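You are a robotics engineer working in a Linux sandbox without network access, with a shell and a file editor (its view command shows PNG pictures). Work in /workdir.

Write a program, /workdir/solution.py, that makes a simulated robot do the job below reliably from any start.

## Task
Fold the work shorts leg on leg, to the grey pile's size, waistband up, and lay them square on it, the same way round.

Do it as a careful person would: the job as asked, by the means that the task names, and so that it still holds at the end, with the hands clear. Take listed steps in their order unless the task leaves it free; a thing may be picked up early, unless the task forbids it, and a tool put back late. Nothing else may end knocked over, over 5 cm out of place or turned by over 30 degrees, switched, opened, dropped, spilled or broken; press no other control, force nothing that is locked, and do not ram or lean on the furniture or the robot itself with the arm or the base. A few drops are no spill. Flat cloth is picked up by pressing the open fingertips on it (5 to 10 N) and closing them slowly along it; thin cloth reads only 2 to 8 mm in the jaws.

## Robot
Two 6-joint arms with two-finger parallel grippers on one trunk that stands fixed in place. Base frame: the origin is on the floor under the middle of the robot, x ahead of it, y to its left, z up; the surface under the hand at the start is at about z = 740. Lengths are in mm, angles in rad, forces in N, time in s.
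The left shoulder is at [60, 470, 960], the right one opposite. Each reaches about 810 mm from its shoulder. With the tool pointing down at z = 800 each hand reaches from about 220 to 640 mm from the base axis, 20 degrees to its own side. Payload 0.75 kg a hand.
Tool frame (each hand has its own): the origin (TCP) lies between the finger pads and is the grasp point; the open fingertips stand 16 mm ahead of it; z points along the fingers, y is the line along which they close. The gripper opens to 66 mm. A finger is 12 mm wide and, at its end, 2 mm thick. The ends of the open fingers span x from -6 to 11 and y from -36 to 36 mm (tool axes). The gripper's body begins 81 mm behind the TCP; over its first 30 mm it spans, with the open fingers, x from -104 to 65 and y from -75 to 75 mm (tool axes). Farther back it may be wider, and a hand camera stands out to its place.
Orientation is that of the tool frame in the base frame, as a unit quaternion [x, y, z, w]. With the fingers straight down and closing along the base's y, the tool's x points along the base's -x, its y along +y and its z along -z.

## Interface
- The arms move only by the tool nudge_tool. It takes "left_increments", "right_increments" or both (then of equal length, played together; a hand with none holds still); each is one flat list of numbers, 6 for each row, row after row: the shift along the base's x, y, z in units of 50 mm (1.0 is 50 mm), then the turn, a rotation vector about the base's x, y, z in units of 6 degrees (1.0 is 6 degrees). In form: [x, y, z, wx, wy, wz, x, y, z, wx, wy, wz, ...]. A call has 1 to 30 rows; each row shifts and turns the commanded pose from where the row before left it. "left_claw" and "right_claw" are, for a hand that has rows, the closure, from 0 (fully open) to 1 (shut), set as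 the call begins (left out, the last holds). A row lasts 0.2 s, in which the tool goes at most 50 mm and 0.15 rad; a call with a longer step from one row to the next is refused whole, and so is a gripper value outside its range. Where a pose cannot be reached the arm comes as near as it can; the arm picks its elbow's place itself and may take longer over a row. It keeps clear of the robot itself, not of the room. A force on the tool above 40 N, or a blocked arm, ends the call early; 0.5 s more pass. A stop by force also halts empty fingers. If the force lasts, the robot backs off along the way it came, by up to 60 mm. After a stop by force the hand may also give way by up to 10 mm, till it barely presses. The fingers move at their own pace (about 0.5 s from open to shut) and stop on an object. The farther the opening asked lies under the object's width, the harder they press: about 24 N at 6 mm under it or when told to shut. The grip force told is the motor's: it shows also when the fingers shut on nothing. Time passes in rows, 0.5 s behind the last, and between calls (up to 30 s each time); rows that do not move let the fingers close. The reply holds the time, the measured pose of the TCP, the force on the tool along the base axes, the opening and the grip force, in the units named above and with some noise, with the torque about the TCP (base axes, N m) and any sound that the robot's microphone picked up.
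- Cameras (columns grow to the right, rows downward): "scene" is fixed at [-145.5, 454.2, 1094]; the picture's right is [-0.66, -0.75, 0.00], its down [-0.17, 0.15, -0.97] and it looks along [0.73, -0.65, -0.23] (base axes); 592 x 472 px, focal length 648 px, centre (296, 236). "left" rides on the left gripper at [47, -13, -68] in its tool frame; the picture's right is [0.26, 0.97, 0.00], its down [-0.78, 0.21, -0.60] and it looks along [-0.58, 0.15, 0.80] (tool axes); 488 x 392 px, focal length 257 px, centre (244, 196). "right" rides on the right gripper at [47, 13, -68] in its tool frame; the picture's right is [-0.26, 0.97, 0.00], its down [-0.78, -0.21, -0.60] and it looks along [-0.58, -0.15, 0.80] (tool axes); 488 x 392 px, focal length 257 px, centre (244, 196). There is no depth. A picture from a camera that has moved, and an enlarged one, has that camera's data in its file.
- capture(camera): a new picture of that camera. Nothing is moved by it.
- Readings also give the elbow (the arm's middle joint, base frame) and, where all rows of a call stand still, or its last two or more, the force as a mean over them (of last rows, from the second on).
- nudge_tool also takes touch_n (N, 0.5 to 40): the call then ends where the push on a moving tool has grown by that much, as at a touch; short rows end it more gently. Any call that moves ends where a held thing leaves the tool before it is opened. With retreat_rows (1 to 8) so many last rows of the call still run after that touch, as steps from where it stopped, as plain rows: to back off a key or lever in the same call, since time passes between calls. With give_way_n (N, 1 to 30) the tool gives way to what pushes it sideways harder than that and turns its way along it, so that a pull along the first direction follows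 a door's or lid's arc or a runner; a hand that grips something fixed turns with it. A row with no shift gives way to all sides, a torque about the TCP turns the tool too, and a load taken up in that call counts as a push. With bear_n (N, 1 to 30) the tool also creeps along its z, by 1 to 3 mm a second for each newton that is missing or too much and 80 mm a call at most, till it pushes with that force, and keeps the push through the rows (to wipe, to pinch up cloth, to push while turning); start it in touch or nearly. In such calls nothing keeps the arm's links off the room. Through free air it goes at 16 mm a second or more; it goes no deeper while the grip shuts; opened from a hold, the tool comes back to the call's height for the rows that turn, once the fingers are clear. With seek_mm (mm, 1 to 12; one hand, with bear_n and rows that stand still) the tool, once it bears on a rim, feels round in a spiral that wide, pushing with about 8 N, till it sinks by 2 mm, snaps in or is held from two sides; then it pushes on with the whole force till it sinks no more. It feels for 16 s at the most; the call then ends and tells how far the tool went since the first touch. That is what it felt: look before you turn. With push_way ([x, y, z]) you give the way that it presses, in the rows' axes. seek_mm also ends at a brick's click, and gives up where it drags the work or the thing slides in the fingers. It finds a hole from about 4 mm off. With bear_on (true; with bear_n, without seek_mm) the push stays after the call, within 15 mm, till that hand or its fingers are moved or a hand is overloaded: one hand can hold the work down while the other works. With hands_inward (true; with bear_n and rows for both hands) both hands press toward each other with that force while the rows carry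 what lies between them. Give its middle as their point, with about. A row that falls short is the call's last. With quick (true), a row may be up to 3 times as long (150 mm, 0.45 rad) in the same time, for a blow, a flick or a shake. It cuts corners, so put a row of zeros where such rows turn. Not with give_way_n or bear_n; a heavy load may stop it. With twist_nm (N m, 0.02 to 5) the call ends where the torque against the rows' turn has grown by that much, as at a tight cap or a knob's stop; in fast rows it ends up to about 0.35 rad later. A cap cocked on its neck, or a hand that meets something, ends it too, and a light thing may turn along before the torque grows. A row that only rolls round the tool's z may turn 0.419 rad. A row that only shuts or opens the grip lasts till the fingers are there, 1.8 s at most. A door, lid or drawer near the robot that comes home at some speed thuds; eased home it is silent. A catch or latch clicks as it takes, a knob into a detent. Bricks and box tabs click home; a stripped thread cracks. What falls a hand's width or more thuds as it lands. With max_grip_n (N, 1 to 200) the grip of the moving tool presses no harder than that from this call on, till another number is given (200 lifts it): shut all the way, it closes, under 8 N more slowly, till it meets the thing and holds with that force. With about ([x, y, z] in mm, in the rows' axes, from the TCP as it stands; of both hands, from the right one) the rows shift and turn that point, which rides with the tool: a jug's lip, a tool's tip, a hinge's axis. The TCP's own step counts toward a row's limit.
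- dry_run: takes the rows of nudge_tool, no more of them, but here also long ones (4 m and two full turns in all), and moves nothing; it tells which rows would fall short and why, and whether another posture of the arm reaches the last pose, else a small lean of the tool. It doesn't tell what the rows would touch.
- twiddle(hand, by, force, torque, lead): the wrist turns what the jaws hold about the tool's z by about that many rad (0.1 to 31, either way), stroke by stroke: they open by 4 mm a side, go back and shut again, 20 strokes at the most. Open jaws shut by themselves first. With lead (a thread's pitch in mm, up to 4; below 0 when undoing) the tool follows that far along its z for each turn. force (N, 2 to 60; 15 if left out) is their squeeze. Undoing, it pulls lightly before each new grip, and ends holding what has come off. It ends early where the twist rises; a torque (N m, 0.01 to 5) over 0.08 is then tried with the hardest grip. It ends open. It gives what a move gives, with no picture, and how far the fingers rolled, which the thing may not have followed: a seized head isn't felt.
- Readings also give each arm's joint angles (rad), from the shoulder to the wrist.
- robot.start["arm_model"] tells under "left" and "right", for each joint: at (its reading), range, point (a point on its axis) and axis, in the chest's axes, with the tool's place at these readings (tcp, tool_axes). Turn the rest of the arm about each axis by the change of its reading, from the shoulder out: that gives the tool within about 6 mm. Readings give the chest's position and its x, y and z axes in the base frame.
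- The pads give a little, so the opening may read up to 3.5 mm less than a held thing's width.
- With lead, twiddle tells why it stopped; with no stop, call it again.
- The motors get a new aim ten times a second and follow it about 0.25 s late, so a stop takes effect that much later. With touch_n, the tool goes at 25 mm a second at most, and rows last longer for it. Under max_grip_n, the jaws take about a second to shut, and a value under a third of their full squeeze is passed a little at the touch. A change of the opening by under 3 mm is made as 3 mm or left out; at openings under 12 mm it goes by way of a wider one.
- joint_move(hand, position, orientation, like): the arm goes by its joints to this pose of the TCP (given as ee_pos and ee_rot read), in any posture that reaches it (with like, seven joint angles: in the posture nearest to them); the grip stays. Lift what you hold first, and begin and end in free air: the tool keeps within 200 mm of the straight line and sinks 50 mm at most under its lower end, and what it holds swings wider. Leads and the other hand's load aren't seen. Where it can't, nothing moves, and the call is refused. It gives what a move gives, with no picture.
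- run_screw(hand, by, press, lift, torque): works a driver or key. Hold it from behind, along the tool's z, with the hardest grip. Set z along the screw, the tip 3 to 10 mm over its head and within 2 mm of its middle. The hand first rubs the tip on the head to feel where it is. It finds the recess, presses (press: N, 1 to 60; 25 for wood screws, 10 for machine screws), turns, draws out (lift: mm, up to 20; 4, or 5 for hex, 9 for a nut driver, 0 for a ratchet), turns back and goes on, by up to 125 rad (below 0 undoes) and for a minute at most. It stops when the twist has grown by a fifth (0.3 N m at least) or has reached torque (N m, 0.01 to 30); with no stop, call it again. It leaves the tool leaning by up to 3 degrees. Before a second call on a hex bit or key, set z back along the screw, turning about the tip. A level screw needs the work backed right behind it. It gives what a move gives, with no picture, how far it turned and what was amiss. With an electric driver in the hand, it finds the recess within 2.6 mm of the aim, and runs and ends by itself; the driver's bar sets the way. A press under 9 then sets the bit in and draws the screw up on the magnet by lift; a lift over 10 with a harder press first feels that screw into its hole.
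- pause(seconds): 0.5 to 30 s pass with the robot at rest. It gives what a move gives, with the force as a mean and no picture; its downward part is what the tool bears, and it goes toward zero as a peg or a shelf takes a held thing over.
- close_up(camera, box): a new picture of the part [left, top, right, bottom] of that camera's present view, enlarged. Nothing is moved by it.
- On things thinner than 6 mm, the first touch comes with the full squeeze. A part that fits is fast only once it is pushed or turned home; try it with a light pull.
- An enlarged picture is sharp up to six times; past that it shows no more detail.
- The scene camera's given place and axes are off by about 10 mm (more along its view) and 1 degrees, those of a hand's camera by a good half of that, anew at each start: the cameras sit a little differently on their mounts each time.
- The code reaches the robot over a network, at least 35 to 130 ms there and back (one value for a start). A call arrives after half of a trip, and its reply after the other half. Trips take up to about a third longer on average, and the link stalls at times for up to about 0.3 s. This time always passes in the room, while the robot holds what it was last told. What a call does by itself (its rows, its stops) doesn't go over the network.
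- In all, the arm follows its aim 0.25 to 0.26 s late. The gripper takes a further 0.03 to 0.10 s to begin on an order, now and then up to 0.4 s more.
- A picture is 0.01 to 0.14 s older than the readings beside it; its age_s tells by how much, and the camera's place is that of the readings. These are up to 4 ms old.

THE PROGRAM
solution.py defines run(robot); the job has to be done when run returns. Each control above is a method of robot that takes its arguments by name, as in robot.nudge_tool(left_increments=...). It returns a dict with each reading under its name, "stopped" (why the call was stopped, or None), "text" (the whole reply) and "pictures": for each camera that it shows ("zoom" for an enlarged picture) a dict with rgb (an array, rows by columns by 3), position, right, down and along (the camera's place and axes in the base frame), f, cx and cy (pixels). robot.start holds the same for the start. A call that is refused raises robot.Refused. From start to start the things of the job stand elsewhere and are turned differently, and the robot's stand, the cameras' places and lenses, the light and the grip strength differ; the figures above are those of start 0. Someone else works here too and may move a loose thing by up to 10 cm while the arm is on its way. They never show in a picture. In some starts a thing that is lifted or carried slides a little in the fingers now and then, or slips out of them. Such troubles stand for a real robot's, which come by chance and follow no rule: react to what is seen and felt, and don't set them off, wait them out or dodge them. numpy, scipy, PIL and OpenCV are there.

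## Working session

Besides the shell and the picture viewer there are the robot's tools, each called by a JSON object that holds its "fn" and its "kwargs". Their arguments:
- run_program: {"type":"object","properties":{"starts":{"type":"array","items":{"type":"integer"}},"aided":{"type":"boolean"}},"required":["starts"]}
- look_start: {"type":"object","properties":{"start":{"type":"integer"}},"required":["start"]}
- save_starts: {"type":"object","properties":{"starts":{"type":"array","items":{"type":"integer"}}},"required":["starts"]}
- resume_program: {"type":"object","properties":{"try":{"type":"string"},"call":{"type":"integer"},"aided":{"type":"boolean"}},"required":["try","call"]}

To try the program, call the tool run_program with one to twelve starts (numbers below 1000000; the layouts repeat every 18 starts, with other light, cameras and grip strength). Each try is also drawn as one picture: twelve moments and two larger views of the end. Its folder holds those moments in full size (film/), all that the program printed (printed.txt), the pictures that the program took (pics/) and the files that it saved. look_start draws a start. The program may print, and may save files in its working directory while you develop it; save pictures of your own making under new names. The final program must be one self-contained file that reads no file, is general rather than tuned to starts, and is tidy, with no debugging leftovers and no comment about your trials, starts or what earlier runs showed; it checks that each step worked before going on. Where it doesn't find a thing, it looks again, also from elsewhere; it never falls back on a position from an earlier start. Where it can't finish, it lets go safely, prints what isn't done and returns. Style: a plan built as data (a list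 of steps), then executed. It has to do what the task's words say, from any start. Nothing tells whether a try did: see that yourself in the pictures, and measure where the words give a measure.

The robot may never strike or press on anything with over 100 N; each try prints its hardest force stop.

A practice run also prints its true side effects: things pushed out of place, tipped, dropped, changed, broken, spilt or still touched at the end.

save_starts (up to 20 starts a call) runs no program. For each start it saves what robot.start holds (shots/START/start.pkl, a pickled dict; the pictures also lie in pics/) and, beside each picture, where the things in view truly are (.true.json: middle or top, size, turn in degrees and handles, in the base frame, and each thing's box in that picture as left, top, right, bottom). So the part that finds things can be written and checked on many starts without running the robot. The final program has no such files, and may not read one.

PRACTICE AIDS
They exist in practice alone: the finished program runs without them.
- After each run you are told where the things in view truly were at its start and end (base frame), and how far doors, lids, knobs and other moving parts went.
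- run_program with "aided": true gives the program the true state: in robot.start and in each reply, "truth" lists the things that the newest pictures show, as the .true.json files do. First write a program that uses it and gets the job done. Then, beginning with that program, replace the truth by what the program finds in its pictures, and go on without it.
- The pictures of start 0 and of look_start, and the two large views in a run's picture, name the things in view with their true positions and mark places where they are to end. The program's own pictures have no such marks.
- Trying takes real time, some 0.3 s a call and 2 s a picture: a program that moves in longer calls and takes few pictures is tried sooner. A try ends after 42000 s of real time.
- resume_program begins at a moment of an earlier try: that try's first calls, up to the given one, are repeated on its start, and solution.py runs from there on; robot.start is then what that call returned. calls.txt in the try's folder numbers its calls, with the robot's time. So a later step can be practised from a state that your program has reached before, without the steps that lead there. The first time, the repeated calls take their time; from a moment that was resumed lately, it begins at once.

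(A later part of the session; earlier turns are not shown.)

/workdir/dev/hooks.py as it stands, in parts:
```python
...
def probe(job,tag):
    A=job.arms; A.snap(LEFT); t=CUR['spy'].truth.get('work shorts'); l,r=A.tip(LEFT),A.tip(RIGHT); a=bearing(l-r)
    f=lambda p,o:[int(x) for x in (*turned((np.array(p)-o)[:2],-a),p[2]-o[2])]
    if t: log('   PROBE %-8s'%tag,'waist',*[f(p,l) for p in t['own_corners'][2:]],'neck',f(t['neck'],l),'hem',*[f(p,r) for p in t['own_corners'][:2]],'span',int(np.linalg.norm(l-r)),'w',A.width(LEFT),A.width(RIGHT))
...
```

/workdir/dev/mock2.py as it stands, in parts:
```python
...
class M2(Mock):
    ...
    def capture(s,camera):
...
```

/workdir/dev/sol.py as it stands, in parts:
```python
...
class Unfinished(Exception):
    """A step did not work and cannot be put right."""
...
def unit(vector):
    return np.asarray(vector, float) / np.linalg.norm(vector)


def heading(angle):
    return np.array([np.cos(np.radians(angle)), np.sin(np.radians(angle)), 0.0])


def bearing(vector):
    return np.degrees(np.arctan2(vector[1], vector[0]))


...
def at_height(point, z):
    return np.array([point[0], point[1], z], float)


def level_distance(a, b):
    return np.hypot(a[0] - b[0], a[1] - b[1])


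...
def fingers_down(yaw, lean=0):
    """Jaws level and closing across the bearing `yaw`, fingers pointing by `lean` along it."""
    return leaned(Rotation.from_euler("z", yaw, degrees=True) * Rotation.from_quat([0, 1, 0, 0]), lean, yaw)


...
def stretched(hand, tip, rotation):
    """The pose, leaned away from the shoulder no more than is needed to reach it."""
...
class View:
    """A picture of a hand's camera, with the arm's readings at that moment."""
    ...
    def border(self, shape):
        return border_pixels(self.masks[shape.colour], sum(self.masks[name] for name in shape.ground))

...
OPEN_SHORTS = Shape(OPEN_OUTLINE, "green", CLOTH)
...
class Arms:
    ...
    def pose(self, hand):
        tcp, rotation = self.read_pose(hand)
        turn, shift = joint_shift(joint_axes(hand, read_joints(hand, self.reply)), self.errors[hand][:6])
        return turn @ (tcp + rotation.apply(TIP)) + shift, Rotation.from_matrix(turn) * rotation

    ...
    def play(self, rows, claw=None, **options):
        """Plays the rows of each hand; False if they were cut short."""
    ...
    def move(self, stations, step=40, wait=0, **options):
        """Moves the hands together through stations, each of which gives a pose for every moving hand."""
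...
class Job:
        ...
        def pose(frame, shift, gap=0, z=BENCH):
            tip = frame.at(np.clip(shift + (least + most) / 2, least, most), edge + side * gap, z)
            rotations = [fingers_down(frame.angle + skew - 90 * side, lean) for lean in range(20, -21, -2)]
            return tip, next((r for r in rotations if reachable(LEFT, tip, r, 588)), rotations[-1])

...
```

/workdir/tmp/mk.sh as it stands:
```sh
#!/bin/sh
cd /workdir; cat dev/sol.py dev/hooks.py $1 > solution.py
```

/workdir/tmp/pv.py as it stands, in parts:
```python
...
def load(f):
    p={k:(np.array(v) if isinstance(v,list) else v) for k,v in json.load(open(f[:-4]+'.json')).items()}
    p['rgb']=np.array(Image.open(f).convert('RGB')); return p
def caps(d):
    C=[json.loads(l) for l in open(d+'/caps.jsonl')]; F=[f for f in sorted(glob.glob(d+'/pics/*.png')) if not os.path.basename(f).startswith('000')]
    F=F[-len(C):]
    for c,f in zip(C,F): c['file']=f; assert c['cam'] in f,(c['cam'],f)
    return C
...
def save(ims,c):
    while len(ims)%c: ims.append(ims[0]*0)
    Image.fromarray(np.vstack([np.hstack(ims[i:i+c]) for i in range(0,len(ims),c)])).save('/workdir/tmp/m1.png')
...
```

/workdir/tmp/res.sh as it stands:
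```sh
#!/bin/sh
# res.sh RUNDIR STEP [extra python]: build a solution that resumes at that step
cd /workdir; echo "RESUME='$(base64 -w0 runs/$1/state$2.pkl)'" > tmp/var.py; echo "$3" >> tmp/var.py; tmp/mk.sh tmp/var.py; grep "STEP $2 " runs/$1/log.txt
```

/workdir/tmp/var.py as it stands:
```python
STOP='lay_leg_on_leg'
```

View /workdir/tmp/m1.png

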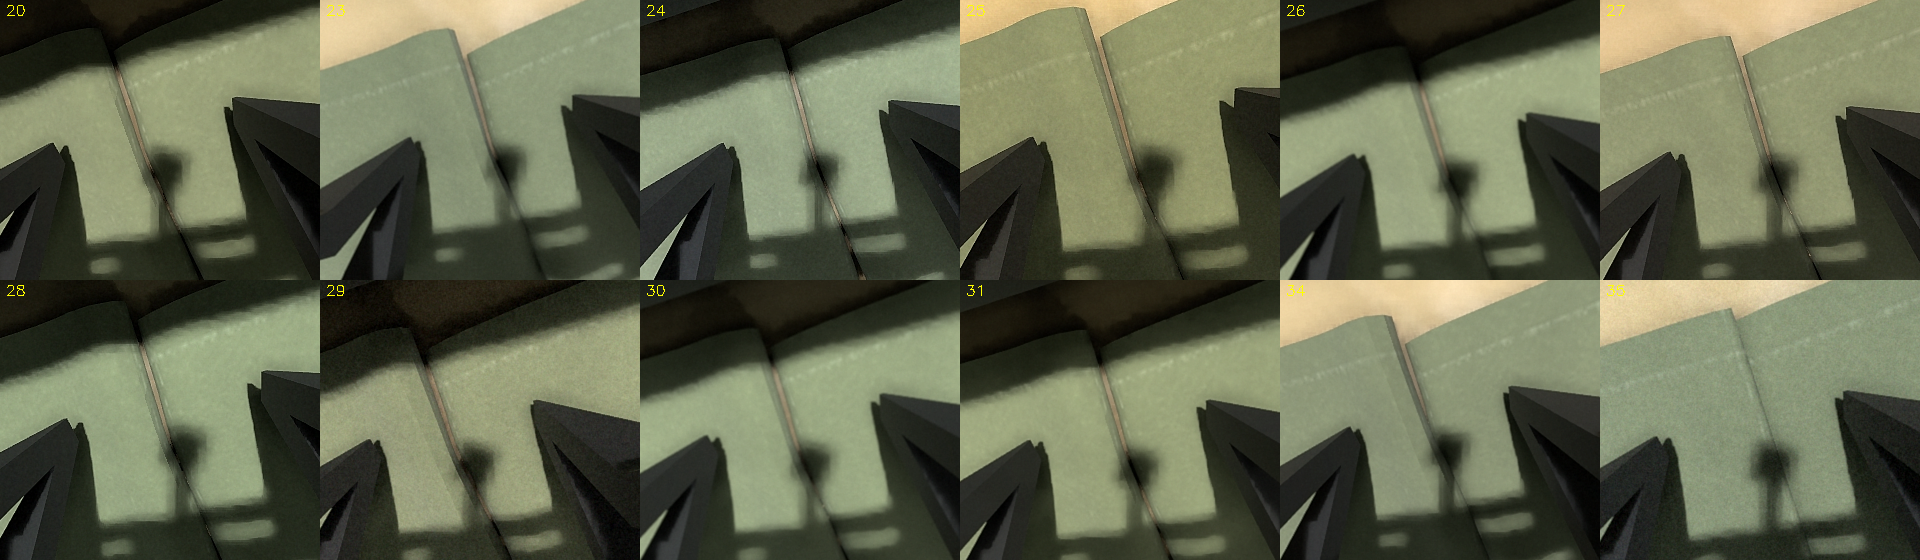

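```bash
cd /workdir
cat > tmp/x2.py <<'P'
def trial(s):
    A=s.arms; P={h:A.pose(h) for h in HANDS}; u=unit(at_height(P[LEFT][0]-P[RIGHT][0],0)); a=bearing(u); v=heading(a+90)
    def go(st,tag): A.move([st],step=25,wait=4); probe(s,tag); A.robot.capture(camera='scene')
    probe(s,'base'); A.robot.capture(camera='scene')
    for dz in (150,230):
        l=P[LEFT][0]+[0,0,dz-20]-u*30; r=P[RIGHT][0]-[0,0,20]; r=r+u*(level_distance(l,r)-np.sqrt(412**2-(l[2]-r[2])**2))
        go({LEFT:stretched(LEFT,l,fingers_down(a-10)),RIGHT:stretched(RIGHT,r,fingers_down(a))},'tilt%d'%dz); go(P,'back')
    for tag,d in (('shake u',-u),('shake v',v),('shake z',np.array([0,0,-1.]))):
        r=np.r_[d*45/50,0,0,0]; A.play({h:[r,-r,r,-r,r,-r]+[r*0]*8 for h in HANDS}); probe(s,tag)
    raise Unfinished('probe done')
trial.__name__='lay_leg_on_leg'; Job.lay_leg_on_leg=trial; Job.withdraw=lambda s:None
P
tmp/res.sh 032_start34 5 "$(cat tmp/x2.py)"; grep -B2 "TRUTH the shorts" runs/032_start34/log.txt runs/029_start28/log.txt | cut -c1-60
```

```text
STEP 5 lay_leg_on_leg after call 62
runs/032_start34/log.txt-   settled r want [ 484.9 -201.7 10
runs/032_start34/log.txt-#66 t=103 n  l [714.1 139.8 995.2] 
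runs/032_start34/log.txt:   TRUTH the shorts [[481, -181, 79
--
runs/029_start28/log.txt-   settled r want [ 484.9 -185.6 10
runs/029_start28/log.txt-#63 t=86 n  l [711.3 151.  997.9] F
runs/029_start28/log.txt:   TRUTH the shorts [[455, -164, 80
--
runs/029_start28/log.txt-   settled l want [ 513.5  236.5 10
runs/029_start28/log.txt-#134 t=209 n  l [ 513.7  235.2 1038
runs/029_start28/log.txt:   TRUTH the shorts [[471, 18, 856]
```

{"fn": "resume_program", "kwargs": {"try": "032_start34", "call": 66, "aided": true}}

```text
start 34: the program ran to its end; ended at 126 s after 21 calls; force stops 0; side effects: shorts is still touched; picture: runs/034_start34/film.png
truly, at the start (base frame, mm): work shorts middle [473.0, -50.0, 743.0], its own corners (two of the hem, then the upper outer ends) [[235.0, -367.0, 746.0], [235.0, 267.0, 746.0], [715.0, 148.0, 747.0], [714.0, -245.0, 750.0]], the middle of its top edge [715.0, -50.0, 743.0], 100% lying open; scrap tray middle [330.0, -470.0, 756.0], turned -90.0 degrees
truly, at the end (base frame, mm): work shorts middle [562.0, -73.0, 891.0], its own corners (two of the hem, then the upper outer ends) [[466.0, -255.0, 803.0], [419.0, -274.0, 810.0], [689.0, 88.0, 822.0], [686.0, 73.0, 827.0]], the middle of its top edge [709.0, 152.0, 1005.0], 19% lying open; scrap tray middle [330.0, -470.0, 756.0], turned -90.0 degrees
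FAIL lay leg on leg probe done
```

```bash
cd /workdir && tmp/res.sh 029_start28 5 "$(cat tmp/x2.py)"
```

```text
STEP 5 lay_leg_on_leg after call 58
```

{"fn": "resume_program", "kwargs": {"try": "029_start28", "call": 63, "aided": true}}

```text
start 28: the program ran to its end; ended at 108 s after 21 calls; force stops 0; side effects: shorts is still touched; picture: runs/035_start28/film.png
truly, at the start (base frame, mm): work shorts middle [423.0, 0.0, 743.0], its own corners (two of the hem, then the upper outer ends) [[185.0, -317.0, 746.0], [185.0, 317.0, 746.0], [665.0, 198.0, 747.0], [664.0, -195.0, 750.0]], the middle of its top edge [665.0, 0.0, 743.0], 100% lying open; scrap tray middle [280.0, -420.0, 756.0], turned -90.0 degrees; folded shorts middle [370.0, 494.0, 764.0], turned -94.0 degrees
truly, at the end (base frame, mm): work shorts middle [580.0, -40.0, 921.0], its own corners (two of the hem, then the upper outer ends) [[472.0, -240.0, 801.0], [439.0, -248.0, 795.0], [698.0, 154.0, 827.0], [735.0, 122.0, 837.0]], the middle of its top edge [715.0, 169.0, 1016.0], 13% lying open; scrap tray middle [280.0, -420.0, 756.0], turned -90.0 degrees
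FAIL lay leg on leg probe done
```

```bash
cd /workdir && grep -hE "PROBE|SHORT|CRASH|FAIL" runs/034*/log.txt runs/035*/log.txt | cut -c1-170
```

```text
   PROBE base     waist [-61, -12, -171] [-71, -26, -167] neck [11, 5, 7] hem [16, 11, -256] [-87, -8, -242] span 416 w 2.5 3.6
   PROBE tilt150  waist [-3, -11, -181] [-10, -27, -180] neck [10, 5, 6] hem [0, -13, -256] [-19, 56, -250] span 414 w 2.5 3.6
   PROBE back     waist [-55, -13, -175] [-64, -21, -172] neck [10, 4, 6] hem [-53, -19, -245] [-87, 14, -242] span 412 w 2.5 3.6
   PROBE tilt230  waist [17, -12, -181] [7, -27, -179] neck [10, 6, 6] hem [24, -18, -257] [5, 68, -247] span 409 w 2.5 3.6
   PROBE back     waist [-45, -16, -178] [-54, -20, -175] neck [11, 5, 6] hem [-52, -17, -245] [-87, 17, -242] span 403 w 2.5 3.6
   PROBE shake u  waist [-49, -15, -178] [-62, -22, -174] neck [10, 5, 6] hem [-51, -27, -245] [-91, 5, -241] span 411 w 2.5 3.6
   PROBE shake v  waist [-50, 0, -179] [-61, -6, -175] neck [10, 5, 6] hem [-50, 0, -247] [-90, 29, -239] span 409 w 2.5 3.6
   PROBE shake z  waist [-52, -14, -176] [-66, -19, -171] neck [11, 4, 6] hem [-54, -18, -245] [-97, 13, -238] span 410 w 2.5 3.6
FAIL probe done
   PROBE base     waist [-13, 3, -183] [-19, -41, -174] neck [18, -3, 5] hem [0, 35, -245] [-58, -25, -249] span 407 w 4.2 3.6
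   PROBE tilt150  waist [41, 6, -178] [35, -46, -164] neck [18, -1, 3] hem [-6, -23, -248] [-14, 10, -259] span 416 w 3.9 3.4
   PROBE back     waist [-4, 0, -184] [-11, -48, -172] neck [18, -3, 5] hem [-61, -19, -236] [-80, 9, -244] span 408 w 3.9 3.6
   PROBE tilt230  waist [68, -5, -168] [56, -60, -151] neck [18, 0, 4] hem [31, -28, -248] [24, 7, -258] span 414 w 3.9 3.6
   PROBE back     waist [6, 0, -184] [-1, -50, -172] neck [18, -4, 5] hem [-62, -16, -237] [-75, 15, -246] span 405 w 3.9 3.6
   PROBE shake u  waist [-1, 0, -184] [-8, -48, -174] neck [17, -4, 5] hem [-56, -19, -239] [-80, 7, -245] span 404 w 3.9 3.6
   PROBE shake v  waist [0, 5, -184] [-7, -44, -174] neck [18, -4, 5] hem [-47, -1, -241] [-71, 24, -246] span 404 w 3.9 3.6
   PROBE shake z  waist [-3, 2, -184] [-10, -46, -174] neck [18, -3, 4] hem [-51, -23, -240] [-75, -1, -245] span 405 w 3.9 3.6
FAIL probe done
```

```bash
cd /workdir
awk '/STEP 4/,0' runs/032_start20/log.txt | cut -c1-160 | head; python3 - <<'P'
import sys; sys.path.insert(0,'tmp')
from pv import *
ims=[]
for d in ('runs/032_start20','runs/032_start34'):
  for c in [c for c in caps(d) if c['step']=='pinch_waistband' and c['cam']=='left' and c['left_ee_pos'][2]>900][:3 if '20' in d[-2:] else 1]:
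    v=View('left',load(c['file']),c); px,_=v.border(OPEN_SHORTS); im=v.rgb.copy()
    for u,w in px.astype(int): im[min(w,391),min(u,487)]=(255,0,0)
    ims.append(im)
save(ims,4)
P
```

```text
STEP 4 pinch_waistband after call 46
#47 t=67 j  l [ 516.4   87.  1020.9] F=[-4.  2. -1.] w=66.0 g=0.1 
#49 t=68 j  l [ 517.2   86.2 1021.8] F=[-5.  2. -0.] w=66.0 g=0.1 
#51 t=70 j  l [421.   94.1 987. ] F=[ 3. -1. -1.] w=66.0 g=0.1 
FAIL the waistband was not found
#53 t=71 n left_claw=0 l [420.3  94.2 986.2] F=[ 3. -2. -0.] w=66.0 g=0.1 r [ 283.3    2.6 1031.1] F=[1. 2. 0.] w=66.0 g=0.1 
#54 t=74 j  l [331.4 468.7 995.5] F=[3. 1. 2.] w=66.0 g=0.2 
#55 t=75 j  r [ 329.9 -398.8  994.7] F=[4. 1. 1.] w=66.0 g=0.1 
   TRUTH END [[303, -8, 741], [242, -8, 741], [457, 163, 745], [444, -173, 749]] neck [546.0, -14.0, 742.0] top 831.0 open 0.36 piles [(434.0, 474.0, 1.0), (428
   INPILE END corners [[-1, -647], [105, -501], [18, -311], [-273, -485]] own [[-139, -480], [-200, -479], [18, -311], [-1, -647]] neck [103, -490] top 831.0
```

View /workdir/tmp/m1.png

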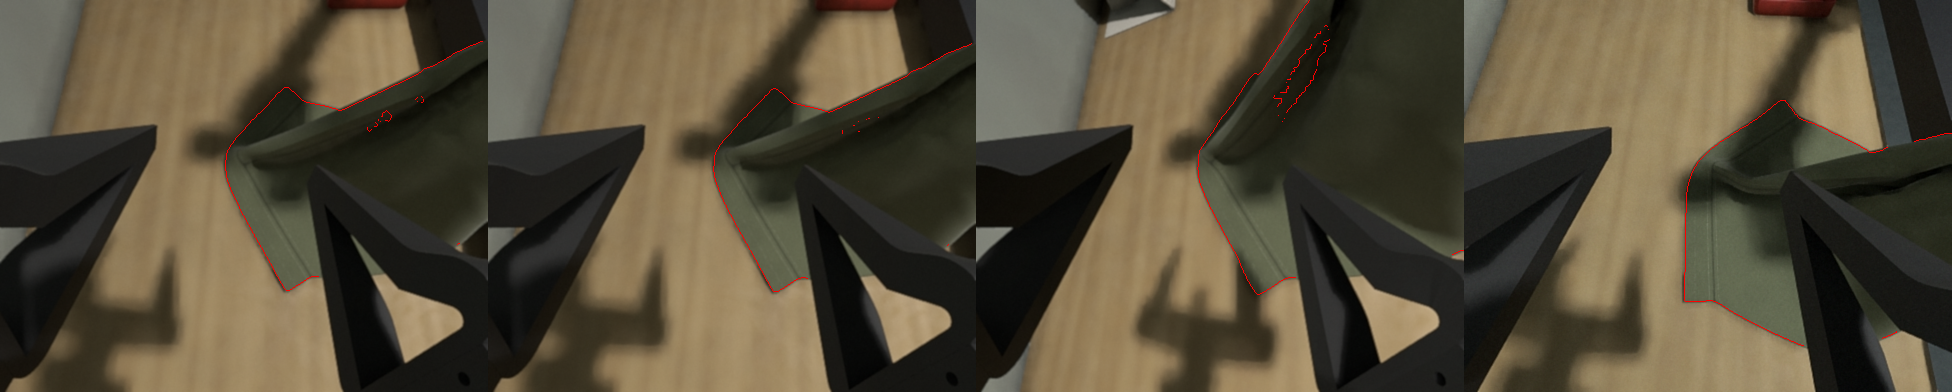

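```bash
cd /workdir && for s in 19 21 22 24 28; do echo "== $s"; awk '/STEP 5/,0' runs/029_start$s/log.txt | grep -E "STEP (6|7|10)|LOCATED|piles|HOME|bear_n=2 |stopped|force" | grep -vE "TRUTH (the|END)" | sed -E 's/TRUTH.*piles/   true/; s/F=\[[^]]*\] w=[0-9.]+ g=[-0-9.]+//; s/LOCATED//' | awk '/STEP 7/{p=1} {if(p||/green/)print}' | tr -s ' ' | tr '\n' ';' | cut -c1-1900; echo; done; grep BERTH runs/029_*/log.txt
```

```text
== 19
 green (180,-3,43.8) guess (165,3,42.0); green (285,-113,30.8) guess (278,-152,36.0);STEP 7 fetch_pile after call 83; grey (390,480,1.6) guess (391,478,2.2); true [(393.0, 475.0, 3.0), (387.0, 480.0, 0.0)];#94 t=137 n bear_n=2 l [374.1 642. 743.4] ;#95 t=142 n bear_n=2 l [393.5 433.3 743.5] ; grey (398,274,3.1) guess (395,277,1.3); true [(400.0, 270.0, 4.0), (394.0, 273.0, 2.0)];#104 t=155 n bear_n=2 l [424.3 433.2 749.1] ;#105 t=160 n bear_n=2 l [371.5 317.3 743.1] ; grey (391,162,3.2) guess (397,155,0.0); true [(392.0, 158.0, 4.0), (390.0, 158.0, 1.0)]; green (286,-109,30.0) guess (285,-113,30.8); true [(392.0, 158.0, 4.0), (390.0, 158.0, 1.0)];STEP 10 return_pile after call 139; green (393,151,-0.0) guess (391,162,3.2); true [(392.0, 158.0, 4.0), (390.0, 158.0, 1.0)];#149 t=229 n bear_n=2 l [361.9 7.5 752.1] ;#150 t=234 n bear_n=2 l [366.7 196.7 751. ] ;#151 t=236 n bear_n=2 l [371.4 205.6 753.4] ; green (403,356,-2.1) guess (390,354,-1.0); true [(401.0, 361.0, 2.0), (399.0, 351.0, 0.0)];#160 t=247 n bear_n=2 l [409.4 216. 748.3] ;#161 t=251 n bear_n=2 l [395. 312.7 749.4] ;#162 t=252 n bear_n=2 l [394.2 316.9 752.7] ; green (372,471,4.5) guess (394,470,5.6); true [(371.0, 473.0, 9.0), (369.0, 461.0, 7.0)];#171 t=265 n bear_n=2 l [281.4 627.3 744.6] ;#172 t=266 n bear_n=2 l [260.5 601.3 743.1] SHORT left hand out of reach, approached as far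 as the arm can: row 4 (row 4: the arm would meet the robot's body; short by 7.0 mm and 0.035 rad);#173 t=270 n bear_n=2 l [427.8 632.6 743.8] ; green (374,447,8.8) guess (402,470,7.6); true [(375.0, 447.0, 12.0), (373.0, 448.0, 10.0)];#182 t=283 n bear_n=2 l [347.4 297.7 743.2] ;#183 t=286 n bear_n=2 l [264.7 350.6 742.9] SHORT left hand out of reach, approached as far as the arm can: row 10 (row 10: the arm would meet the robot's body; short by 6.0 mm and 0.035 rad);#184 t=288 n bear_n=2 l [356.5 322.6 743. ] ; green (364,504,-

== 21
 green (183,15,44.7) guess (165,17,42.0); green (285,-109,29.6) guess (278,-152,36.0);STEP 7 fetch_pile after call 85; grey (356,544,-5.3) guess (356,540,-4.6); true [(353.0, 539.0, -4.0), (348.0, 545.0, -7.0)];#96 t=137 n bear_n=2 l [311.7 704.7 742.1] ;#97 t=143 n bear_n=2 l [355.3 460.3 743.2] ; grey (378,301,11.7) guess (381,301,10.1); true [(379.0, 299.0, 13.0), (372.0, 303.0, 10.0)];#106 t=157 n bear_n=2 l [348.7 456.4 745.2] ;#107 t=159 n bear_n=2 l [357.5 440.7 744. ] stopped in row 5 (left hand): the force on the tool passed its limit at 45 N (the readings are from after the stop); the commanded pose is now the measured one;#108 t=162 n bear_n=2 l [429.1 348.2 744.4] stopped in row 15 (left hand): the force on the tool passed its limit at 44 N (the readings are from after the stop); the commanded pose is now the measured one; grey (392,186,6.2) guess (397,155,0.0); true [(395.0, 183.0, 7.0), (389.0, 186.0, 5.0)];#117 t=176 n bear_n=2 l [308.4 336.8 743.7] ;#118 t=181 n bear_n=2 l [453.5 319.1 743.5] ; grey (397,151,7.2) guess (397,155,0.0); true [(399.0, 149.0, 8.0), (392.0, 152.0, 6.0)]; green (285,-107,29.4) guess (285,-109,29.6); true [(399.0, 149.0, 8.0), (392.0, 152.0, 6.0)];STEP 10 return_pile after call 155; green (407,146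,7.9) guess (397,151,7.2); true [(399.0, 149.0, 8.0), (392.0, 152.0, 6.0)];#165 t=252 n bear_n=2 l [397.1 -2.6 751.4] ;#166 t=258 n bear_n=2 l [346.7 231.3 749.7] ;#167 t=259 n bear_n=2 l [345.5 237.9 750.8] ; green (363,396,3.5) guess (370,390,3.2); true [(350.0, 397.0, 5.0), (345.0, 391.0, 4.0)];#176 t=271 n bear_n=2 l [308.4 250.1 742.7] ;#177 t=275 n bear_n=2 l [290.5 385.8 743.2] ;#178 t=276 n bear_n=2 l [289.4 398.3 743.2] ; green (382,541,-7.0) guess (360,534,-9.3); true [(369.0, 541.0, -6.0), (364.0, 540.0, -7.0)];#187 t=289 n bear_n=2 l [326.4 711. 741.9] ;#188 t=292 n bear_n=2 l [302.3 693.8 741.5] ; green (381,527,-2.2) gue

== 22
 green (179,9,44.7) guess (165,18,42.0); green (254,-73,30.9) guess (253,-117,36.0);STEP 7 fetch_pile after call 88; grey (506,535,-0.8) guess (505,534,-0.7); true [(501.0, 531.0, 0.0), (495.0, 536.0, -2.0)];#99 t=147 n bear_n=2 l [556. 695. 741.] ;#100 t=152 n bear_n=2 l [516.2 479.9 741.8] ; grey (458,330,-16.1) guess (459,325,-19.5); true [(452.0, 328.0, -16.0), (449.0, 332.0, -18.0)];#109 t=163 n bear_n=2 l [523. 479.9 741.8] ;#110 t=168 n bear_n=2 l [430.9 364. 741.9] ; grey (412,206,-14.0) guess (417,202,-16.0); true [(406.0, 202.0, -13.0), (403.0, 206.0, -15.0)]; green (254,-72,30.3) guess (254,-73,30.9); true [(406.0, 202.0, -13.0), (403.0, 206.0, -15.0)];STEP 10 return_pile after call 146; green (421,202,-15.1) guess (412,206,-14.0); true [(406.0, 202.0, -13.0), (403.0, 206.0, -15.0)];#154 t=241 n bear_n=2 l [325.1 69.3 741.7] ;#155 t=246 n bear_n=2 l [425.1 265.2 741.7] ; green (516,407,-14.3) guess (474,404,-17.8); true [(503.0, 406.0, -13.0), (498.0, 405.0, -14.0)];#164 t=258 n bear_n=2 l [480.7 262. 741.7] ;#165 t=262 n bear_n=2 l [532.5 369.5 741.7] ; green (558,535,2.3) guess (518,525,1.2); true [(545.0, 530.0, 5.0), (541.0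, 527.0, 4.0)];HOME (506,535,-0.8) (547,536,3.4);

== 24
 green (178,21,44.0) guess (165,33,42.0); green (291,-82,25.7) guess (278,-152,36.0);STEP 7 fetch_pile after call 87; grey (324,621,2.7) guess (324,619,2.7); true [(335.0, 610.0, 2.0), (329.0, 616.0, -1.0)];#98 t=143 n bear_n=2 l [275.4 780.6 745.1] ;#99 t=150 n bear_n=2 l [351.5 485.4 743.3] ;#100 t=151 n bear_n=2 l [352. 485.1 743.2] ; grey (373,327,13.1) guess (376,330,11.6); true [(378.0, 316.0, 13.0), (371.0, 319.0, 10.0)];#109 t=165 n bear_n=2 l [341.2 481.3 748.7] ;#110 t=170 n bear_n=2 l [432.1 318.5 748.5] ; grey (408,160,-6.5) guess (397,155,0.0); true [(408.0, 149.0, -7.0), (403.0, 155.0, -9.0)]; green (292,-81,25.6) guess (291,-82,25.7); true [(408.0, 149.0, -7.0), (403.0, 155.0, -9.0)];STEP 10 return_pile after call 145; green (421,152,-9.9) guess (408,160,-6.5); true [(408.0, 150.0, -7.0), (403.0, 156.0, -9.0)];#155 t=245 n bear_n=2 l [397.5 6.2 750.1] ;#156 t=252 n bear_n=2 l [417. 290.2 748.4] ;#157 t=253 n bear_n=2 l [413. 294.8 750.5] ; green (392,452,4.8) guess (388,444,11.5); true [(384.0, 445.0, 10.0), (381.0, 435.0, 6.0)];#166 t=264 n bear_n=2 l [399.9 305.2 748.3] ;#167 t=268 n bear_n=2 l [351.1 457. 747.8] ; green (331,618,6.7) guess (348,611,10.7); true [(328.0, 611.0, 12.0), (326.0, 600.0, 8.0)];#176 t=281 n bear_n=2 l [222.1 765.4 745. ] ;#177 t=284 n bear_n=2 l [154.7 657. 743.7] SHORT left hand out of reach, approached as far as the arm can: row 13 (row 13: the arm would meet the robot's body; short by 7.0 mm and 0.035 rad);#178 t=286 n bear_n=2 l [168.4 665.3 744.9] stopped in row 5 (left hand): the force on the tool passed its limit at 43 N (the readings are from after the stop); the commanded pose is now the measured one; green (354,562,23.7) guess (360,611,10.7); true [(349.0, 552.0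, 29.0), (348.0, 545.0, 24.0)];#187 t=300 n bear_n=2 l [360.5 405.7 743.7] ;#188 t=303 n bear_n=2 l [265.1 471.1 742.9] ; green (331,644,6.5) guess (336,611

== 28
 green (173,7,42.6) guess (165,3,42.0); green (272,-173,37.7) guess (278,-152,36.0);STEP 7 fetch_pile after call 86; grey (364,499,-4.9) guess (366,499,-4.6); true [(370.0, 494.0, -4.0), (364.0, 500.0, -7.0)];#97 t=142 n bear_n=2 l [318.9 659.8 742.3] ;#98 t=146 n bear_n=2 l [359.6 445.1 742.6] ; grey (387,288,11.1) guess (384,284,9.1); true [(391.0, 283.0, 11.0), (385.0, 285.0, 9.0)];#107 t=160 n bear_n=2 l [399. 450.6 749.4] ;#108 t=164 n bear_n=2 l [399.8 320.4 754.5] ; grey (354,165,-2.7) guess (397,155,0.0); true [(356.0, 159.0, -2.0), (351.0, 170.0, -4.0)]; green (273,-173,37.6) guess (272,-173,37.7); true [(356.0, 159.0, -2.0), (351.0, 170.0, -4.0)];STEP 10 return_pile after call 144; green (366,171,-4.9) guess (354,165,-2.7); true [(356.0, 159.0, -2.0), (351.0, 170.0, -4.0)];#154 t=242 n bear_n=2 l [326.8 13.2 746.3] ;#155 t=247 n bear_n=2 l [328.7 208.3 742.4] ;#156 t=248 n bear_n=2 l [337.5 224.8 742.5] ; green (394,388,-4.3) guess (364,368,-3.2); true [(384.0, 377.0, 0.0), (381.0, 376.0, -1.0)];#165 t=260 n bear_n=2 l [383.2 229.8 742.3] ;#166 t=264 n bear_n=2 l [374.2 338.8 742.6] ; green (400,509,2.5) guess (380,489,3.1); true [(391.0, 494.0, 7.0), (388.0, 493.0, 6.0)];#175 t=276 n bear_n=2 l [425. 665.4 742.6] ;#176 t=282 n bear_n=2 l [379.8 655.4 742.9] ;#177 t=284 n bear_n=2 l [370.5 657.6 742.5] ; green (335,460,11.9) guess (384,489,-16.9); true [(328.0, 445.0, 17.0), (327.0, 450.0, 18.0)];#186 t=297 n bear_n=2 l [311.7 295.2 744.2] ;#187 t=299 n bear_n=2 l [261.6 315.7 742.6] SHORT left hand out of reach, approached as far as the arm can: row 6 (row 6: the arm would meet the robot's body; short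 by 4.0 mm and 0.035 rad);#188 t=301 n bear_n=2 l [320.5 344.6 744.7] ; green (347,538,8.2) guess (360,489,-16.9); true [(340.0, 522.0, 13.0), (337.0, 520.0, 14.0)];#197 t=314 n bear_n=2 l [243.2 671.2 745.3] ;#198 t=316 n bear_n=2 l [211.1 636.2 742.4] SHORT l

runs/029_start19/log.txt:   BERTH (391,478,2.2) (397,155,0.0)
runs/029_start21/log.txt:   BERTH (356,540,-4.6) (397,155,0.0)
runs/029_start22/log.txt:   BERTH (505,534,-0.7) (417,202,-16.0)
runs/029_start24/log.txt:   BERTH (324,619,2.7) (397,155,0.0)
runs/029_start25/log.txt:   BERTH (422,436,5.7) (410,183,-10.0)
runs/029_start28/log.txt:   BERTH (366,499,-4.6) (397,155,0.0)
```

```bash
cd /workdir && grep -E "^#(9[3-8]|10[2-9]|11[4-9]) " runs/029_start21/log.txt | cut -c1-100; grep -E "^#(10[3-9]) " runs/029_start28/log.txt | cut -c1-100; python3 - <<'P'
import sys; sys.path.insert(0,'tmp')
from pv import *
ims=[]
for d,st in (('029_start21','fetch_pile'),('029_start19','return_pile')):
  for c in [c for c in caps('runs/'+d) if c['step']==st and c['cam']=='left' and c['left_ee_pos'][2]<900][:2]: ims.append(load(c['file'])['rgb'])
save(ims,4)
P
```

```text
#93 t=134 n  l [319.8 734.4 752.3] F=[0. 0. 1.] w=65.9 g=0.0 
#95 t=135 n  l [310.9 705.1 742.6] F=[ 2.  4. -2.] w=65.9 g=0.0 
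#96 t=137 n bear_n=2 l [311.7 704.7 742.1] F=[-1.  2.  6.] w=65.5 g=0.1 
#97 t=143 n bear_n=2 l [355.3 460.3 743.2] F=[-1.  0.  1.] w=65.9 g=0.0 
#98 t=145 n  l [352.2 474.2 851. ] F=[ 1.  1. -2.] w=65.9 g=0.0 
#102 t=153 n left_claw=0.0 l [343.2 485.7 789.3] F=[-0.  0.  1.] w=65.9 g=0.0 
#103 t=154 n  l [343.3 484.  750.3] F=[ 0. -0.  1.] w=65.9 g=0.0 
#105 t=155 n  l [348.9 456.6 749.3] F=[-0.  3.  1.] w=65.9 g=0.0 
#106 t=157 n bear_n=2 l [348.7 456.4 745.2] F=[1. 3. 2.] w=65.9 g=0.0 
#107 t=159 n bear_n=2 l [357.5 440.7 744. ] F=[ 4. -5.  2.] w=62.9 g=0.0 stopped in row 5 (left hand
#108 t=162 n bear_n=2 l [429.1 348.2 744.4] F=[ 1. -1.  6.] w=62.5 g=0.1 stopped in row 15 (left han
#109 t=164 n  l [400.6 387.2 851.7] F=[-0.  1. -2.] w=59.3 g=0.0 
#114 t=173 n  l [306.6 364.  752.6] F=[-0. -0.  2.] w=65.9 g=0.0 
#116 t=174 n  l [308.  336.7 749.7] F=[-3.  3.  2.] w=65.9 g=0.0 
#117 t=176 n bear_n=2 l [308.4 336.8 743.7] F=[-2.  2.  2.] w=65.9 g=0.1 
#118 t=181 n bear_n=2 l [453.5 319.1 743.5] F=[-3.  3.  2.] w=65.9 g=0.0 
#119 t=183 n  l [450.6 333.2 845.9] F=[ 1.  0. -2.] w=65.9 g=0.1 
#103 t=156 n left_claw=0.0 l [394.5 478.7 788.1] F=[ 2. -1.  1.] w=65.8 g=0.0 
#104 t=157 n  l [394.5 478.4 751.6] F=[2. 0. 1.] w=65.8 g=0.0 
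#106 t=158 n  l [398.6 451.  750.5] F=[-0.  1.  2.] w=65.8 g=0.1 
#107 t=160 n bear_n=2 l [399.  450.6 749.4] F=[-0.  1.  7.] w=65.8 g=0.1 
#108 t=164 n bear_n=2 l [399.8 320.4 754.5] F=[-1.  3.  2.] w=65.8 g=0.3 
#109 t=166 n  l [393.5 335.5 857.5] F=[-0. -0. -2.] w=65.8 g=0.1 
```

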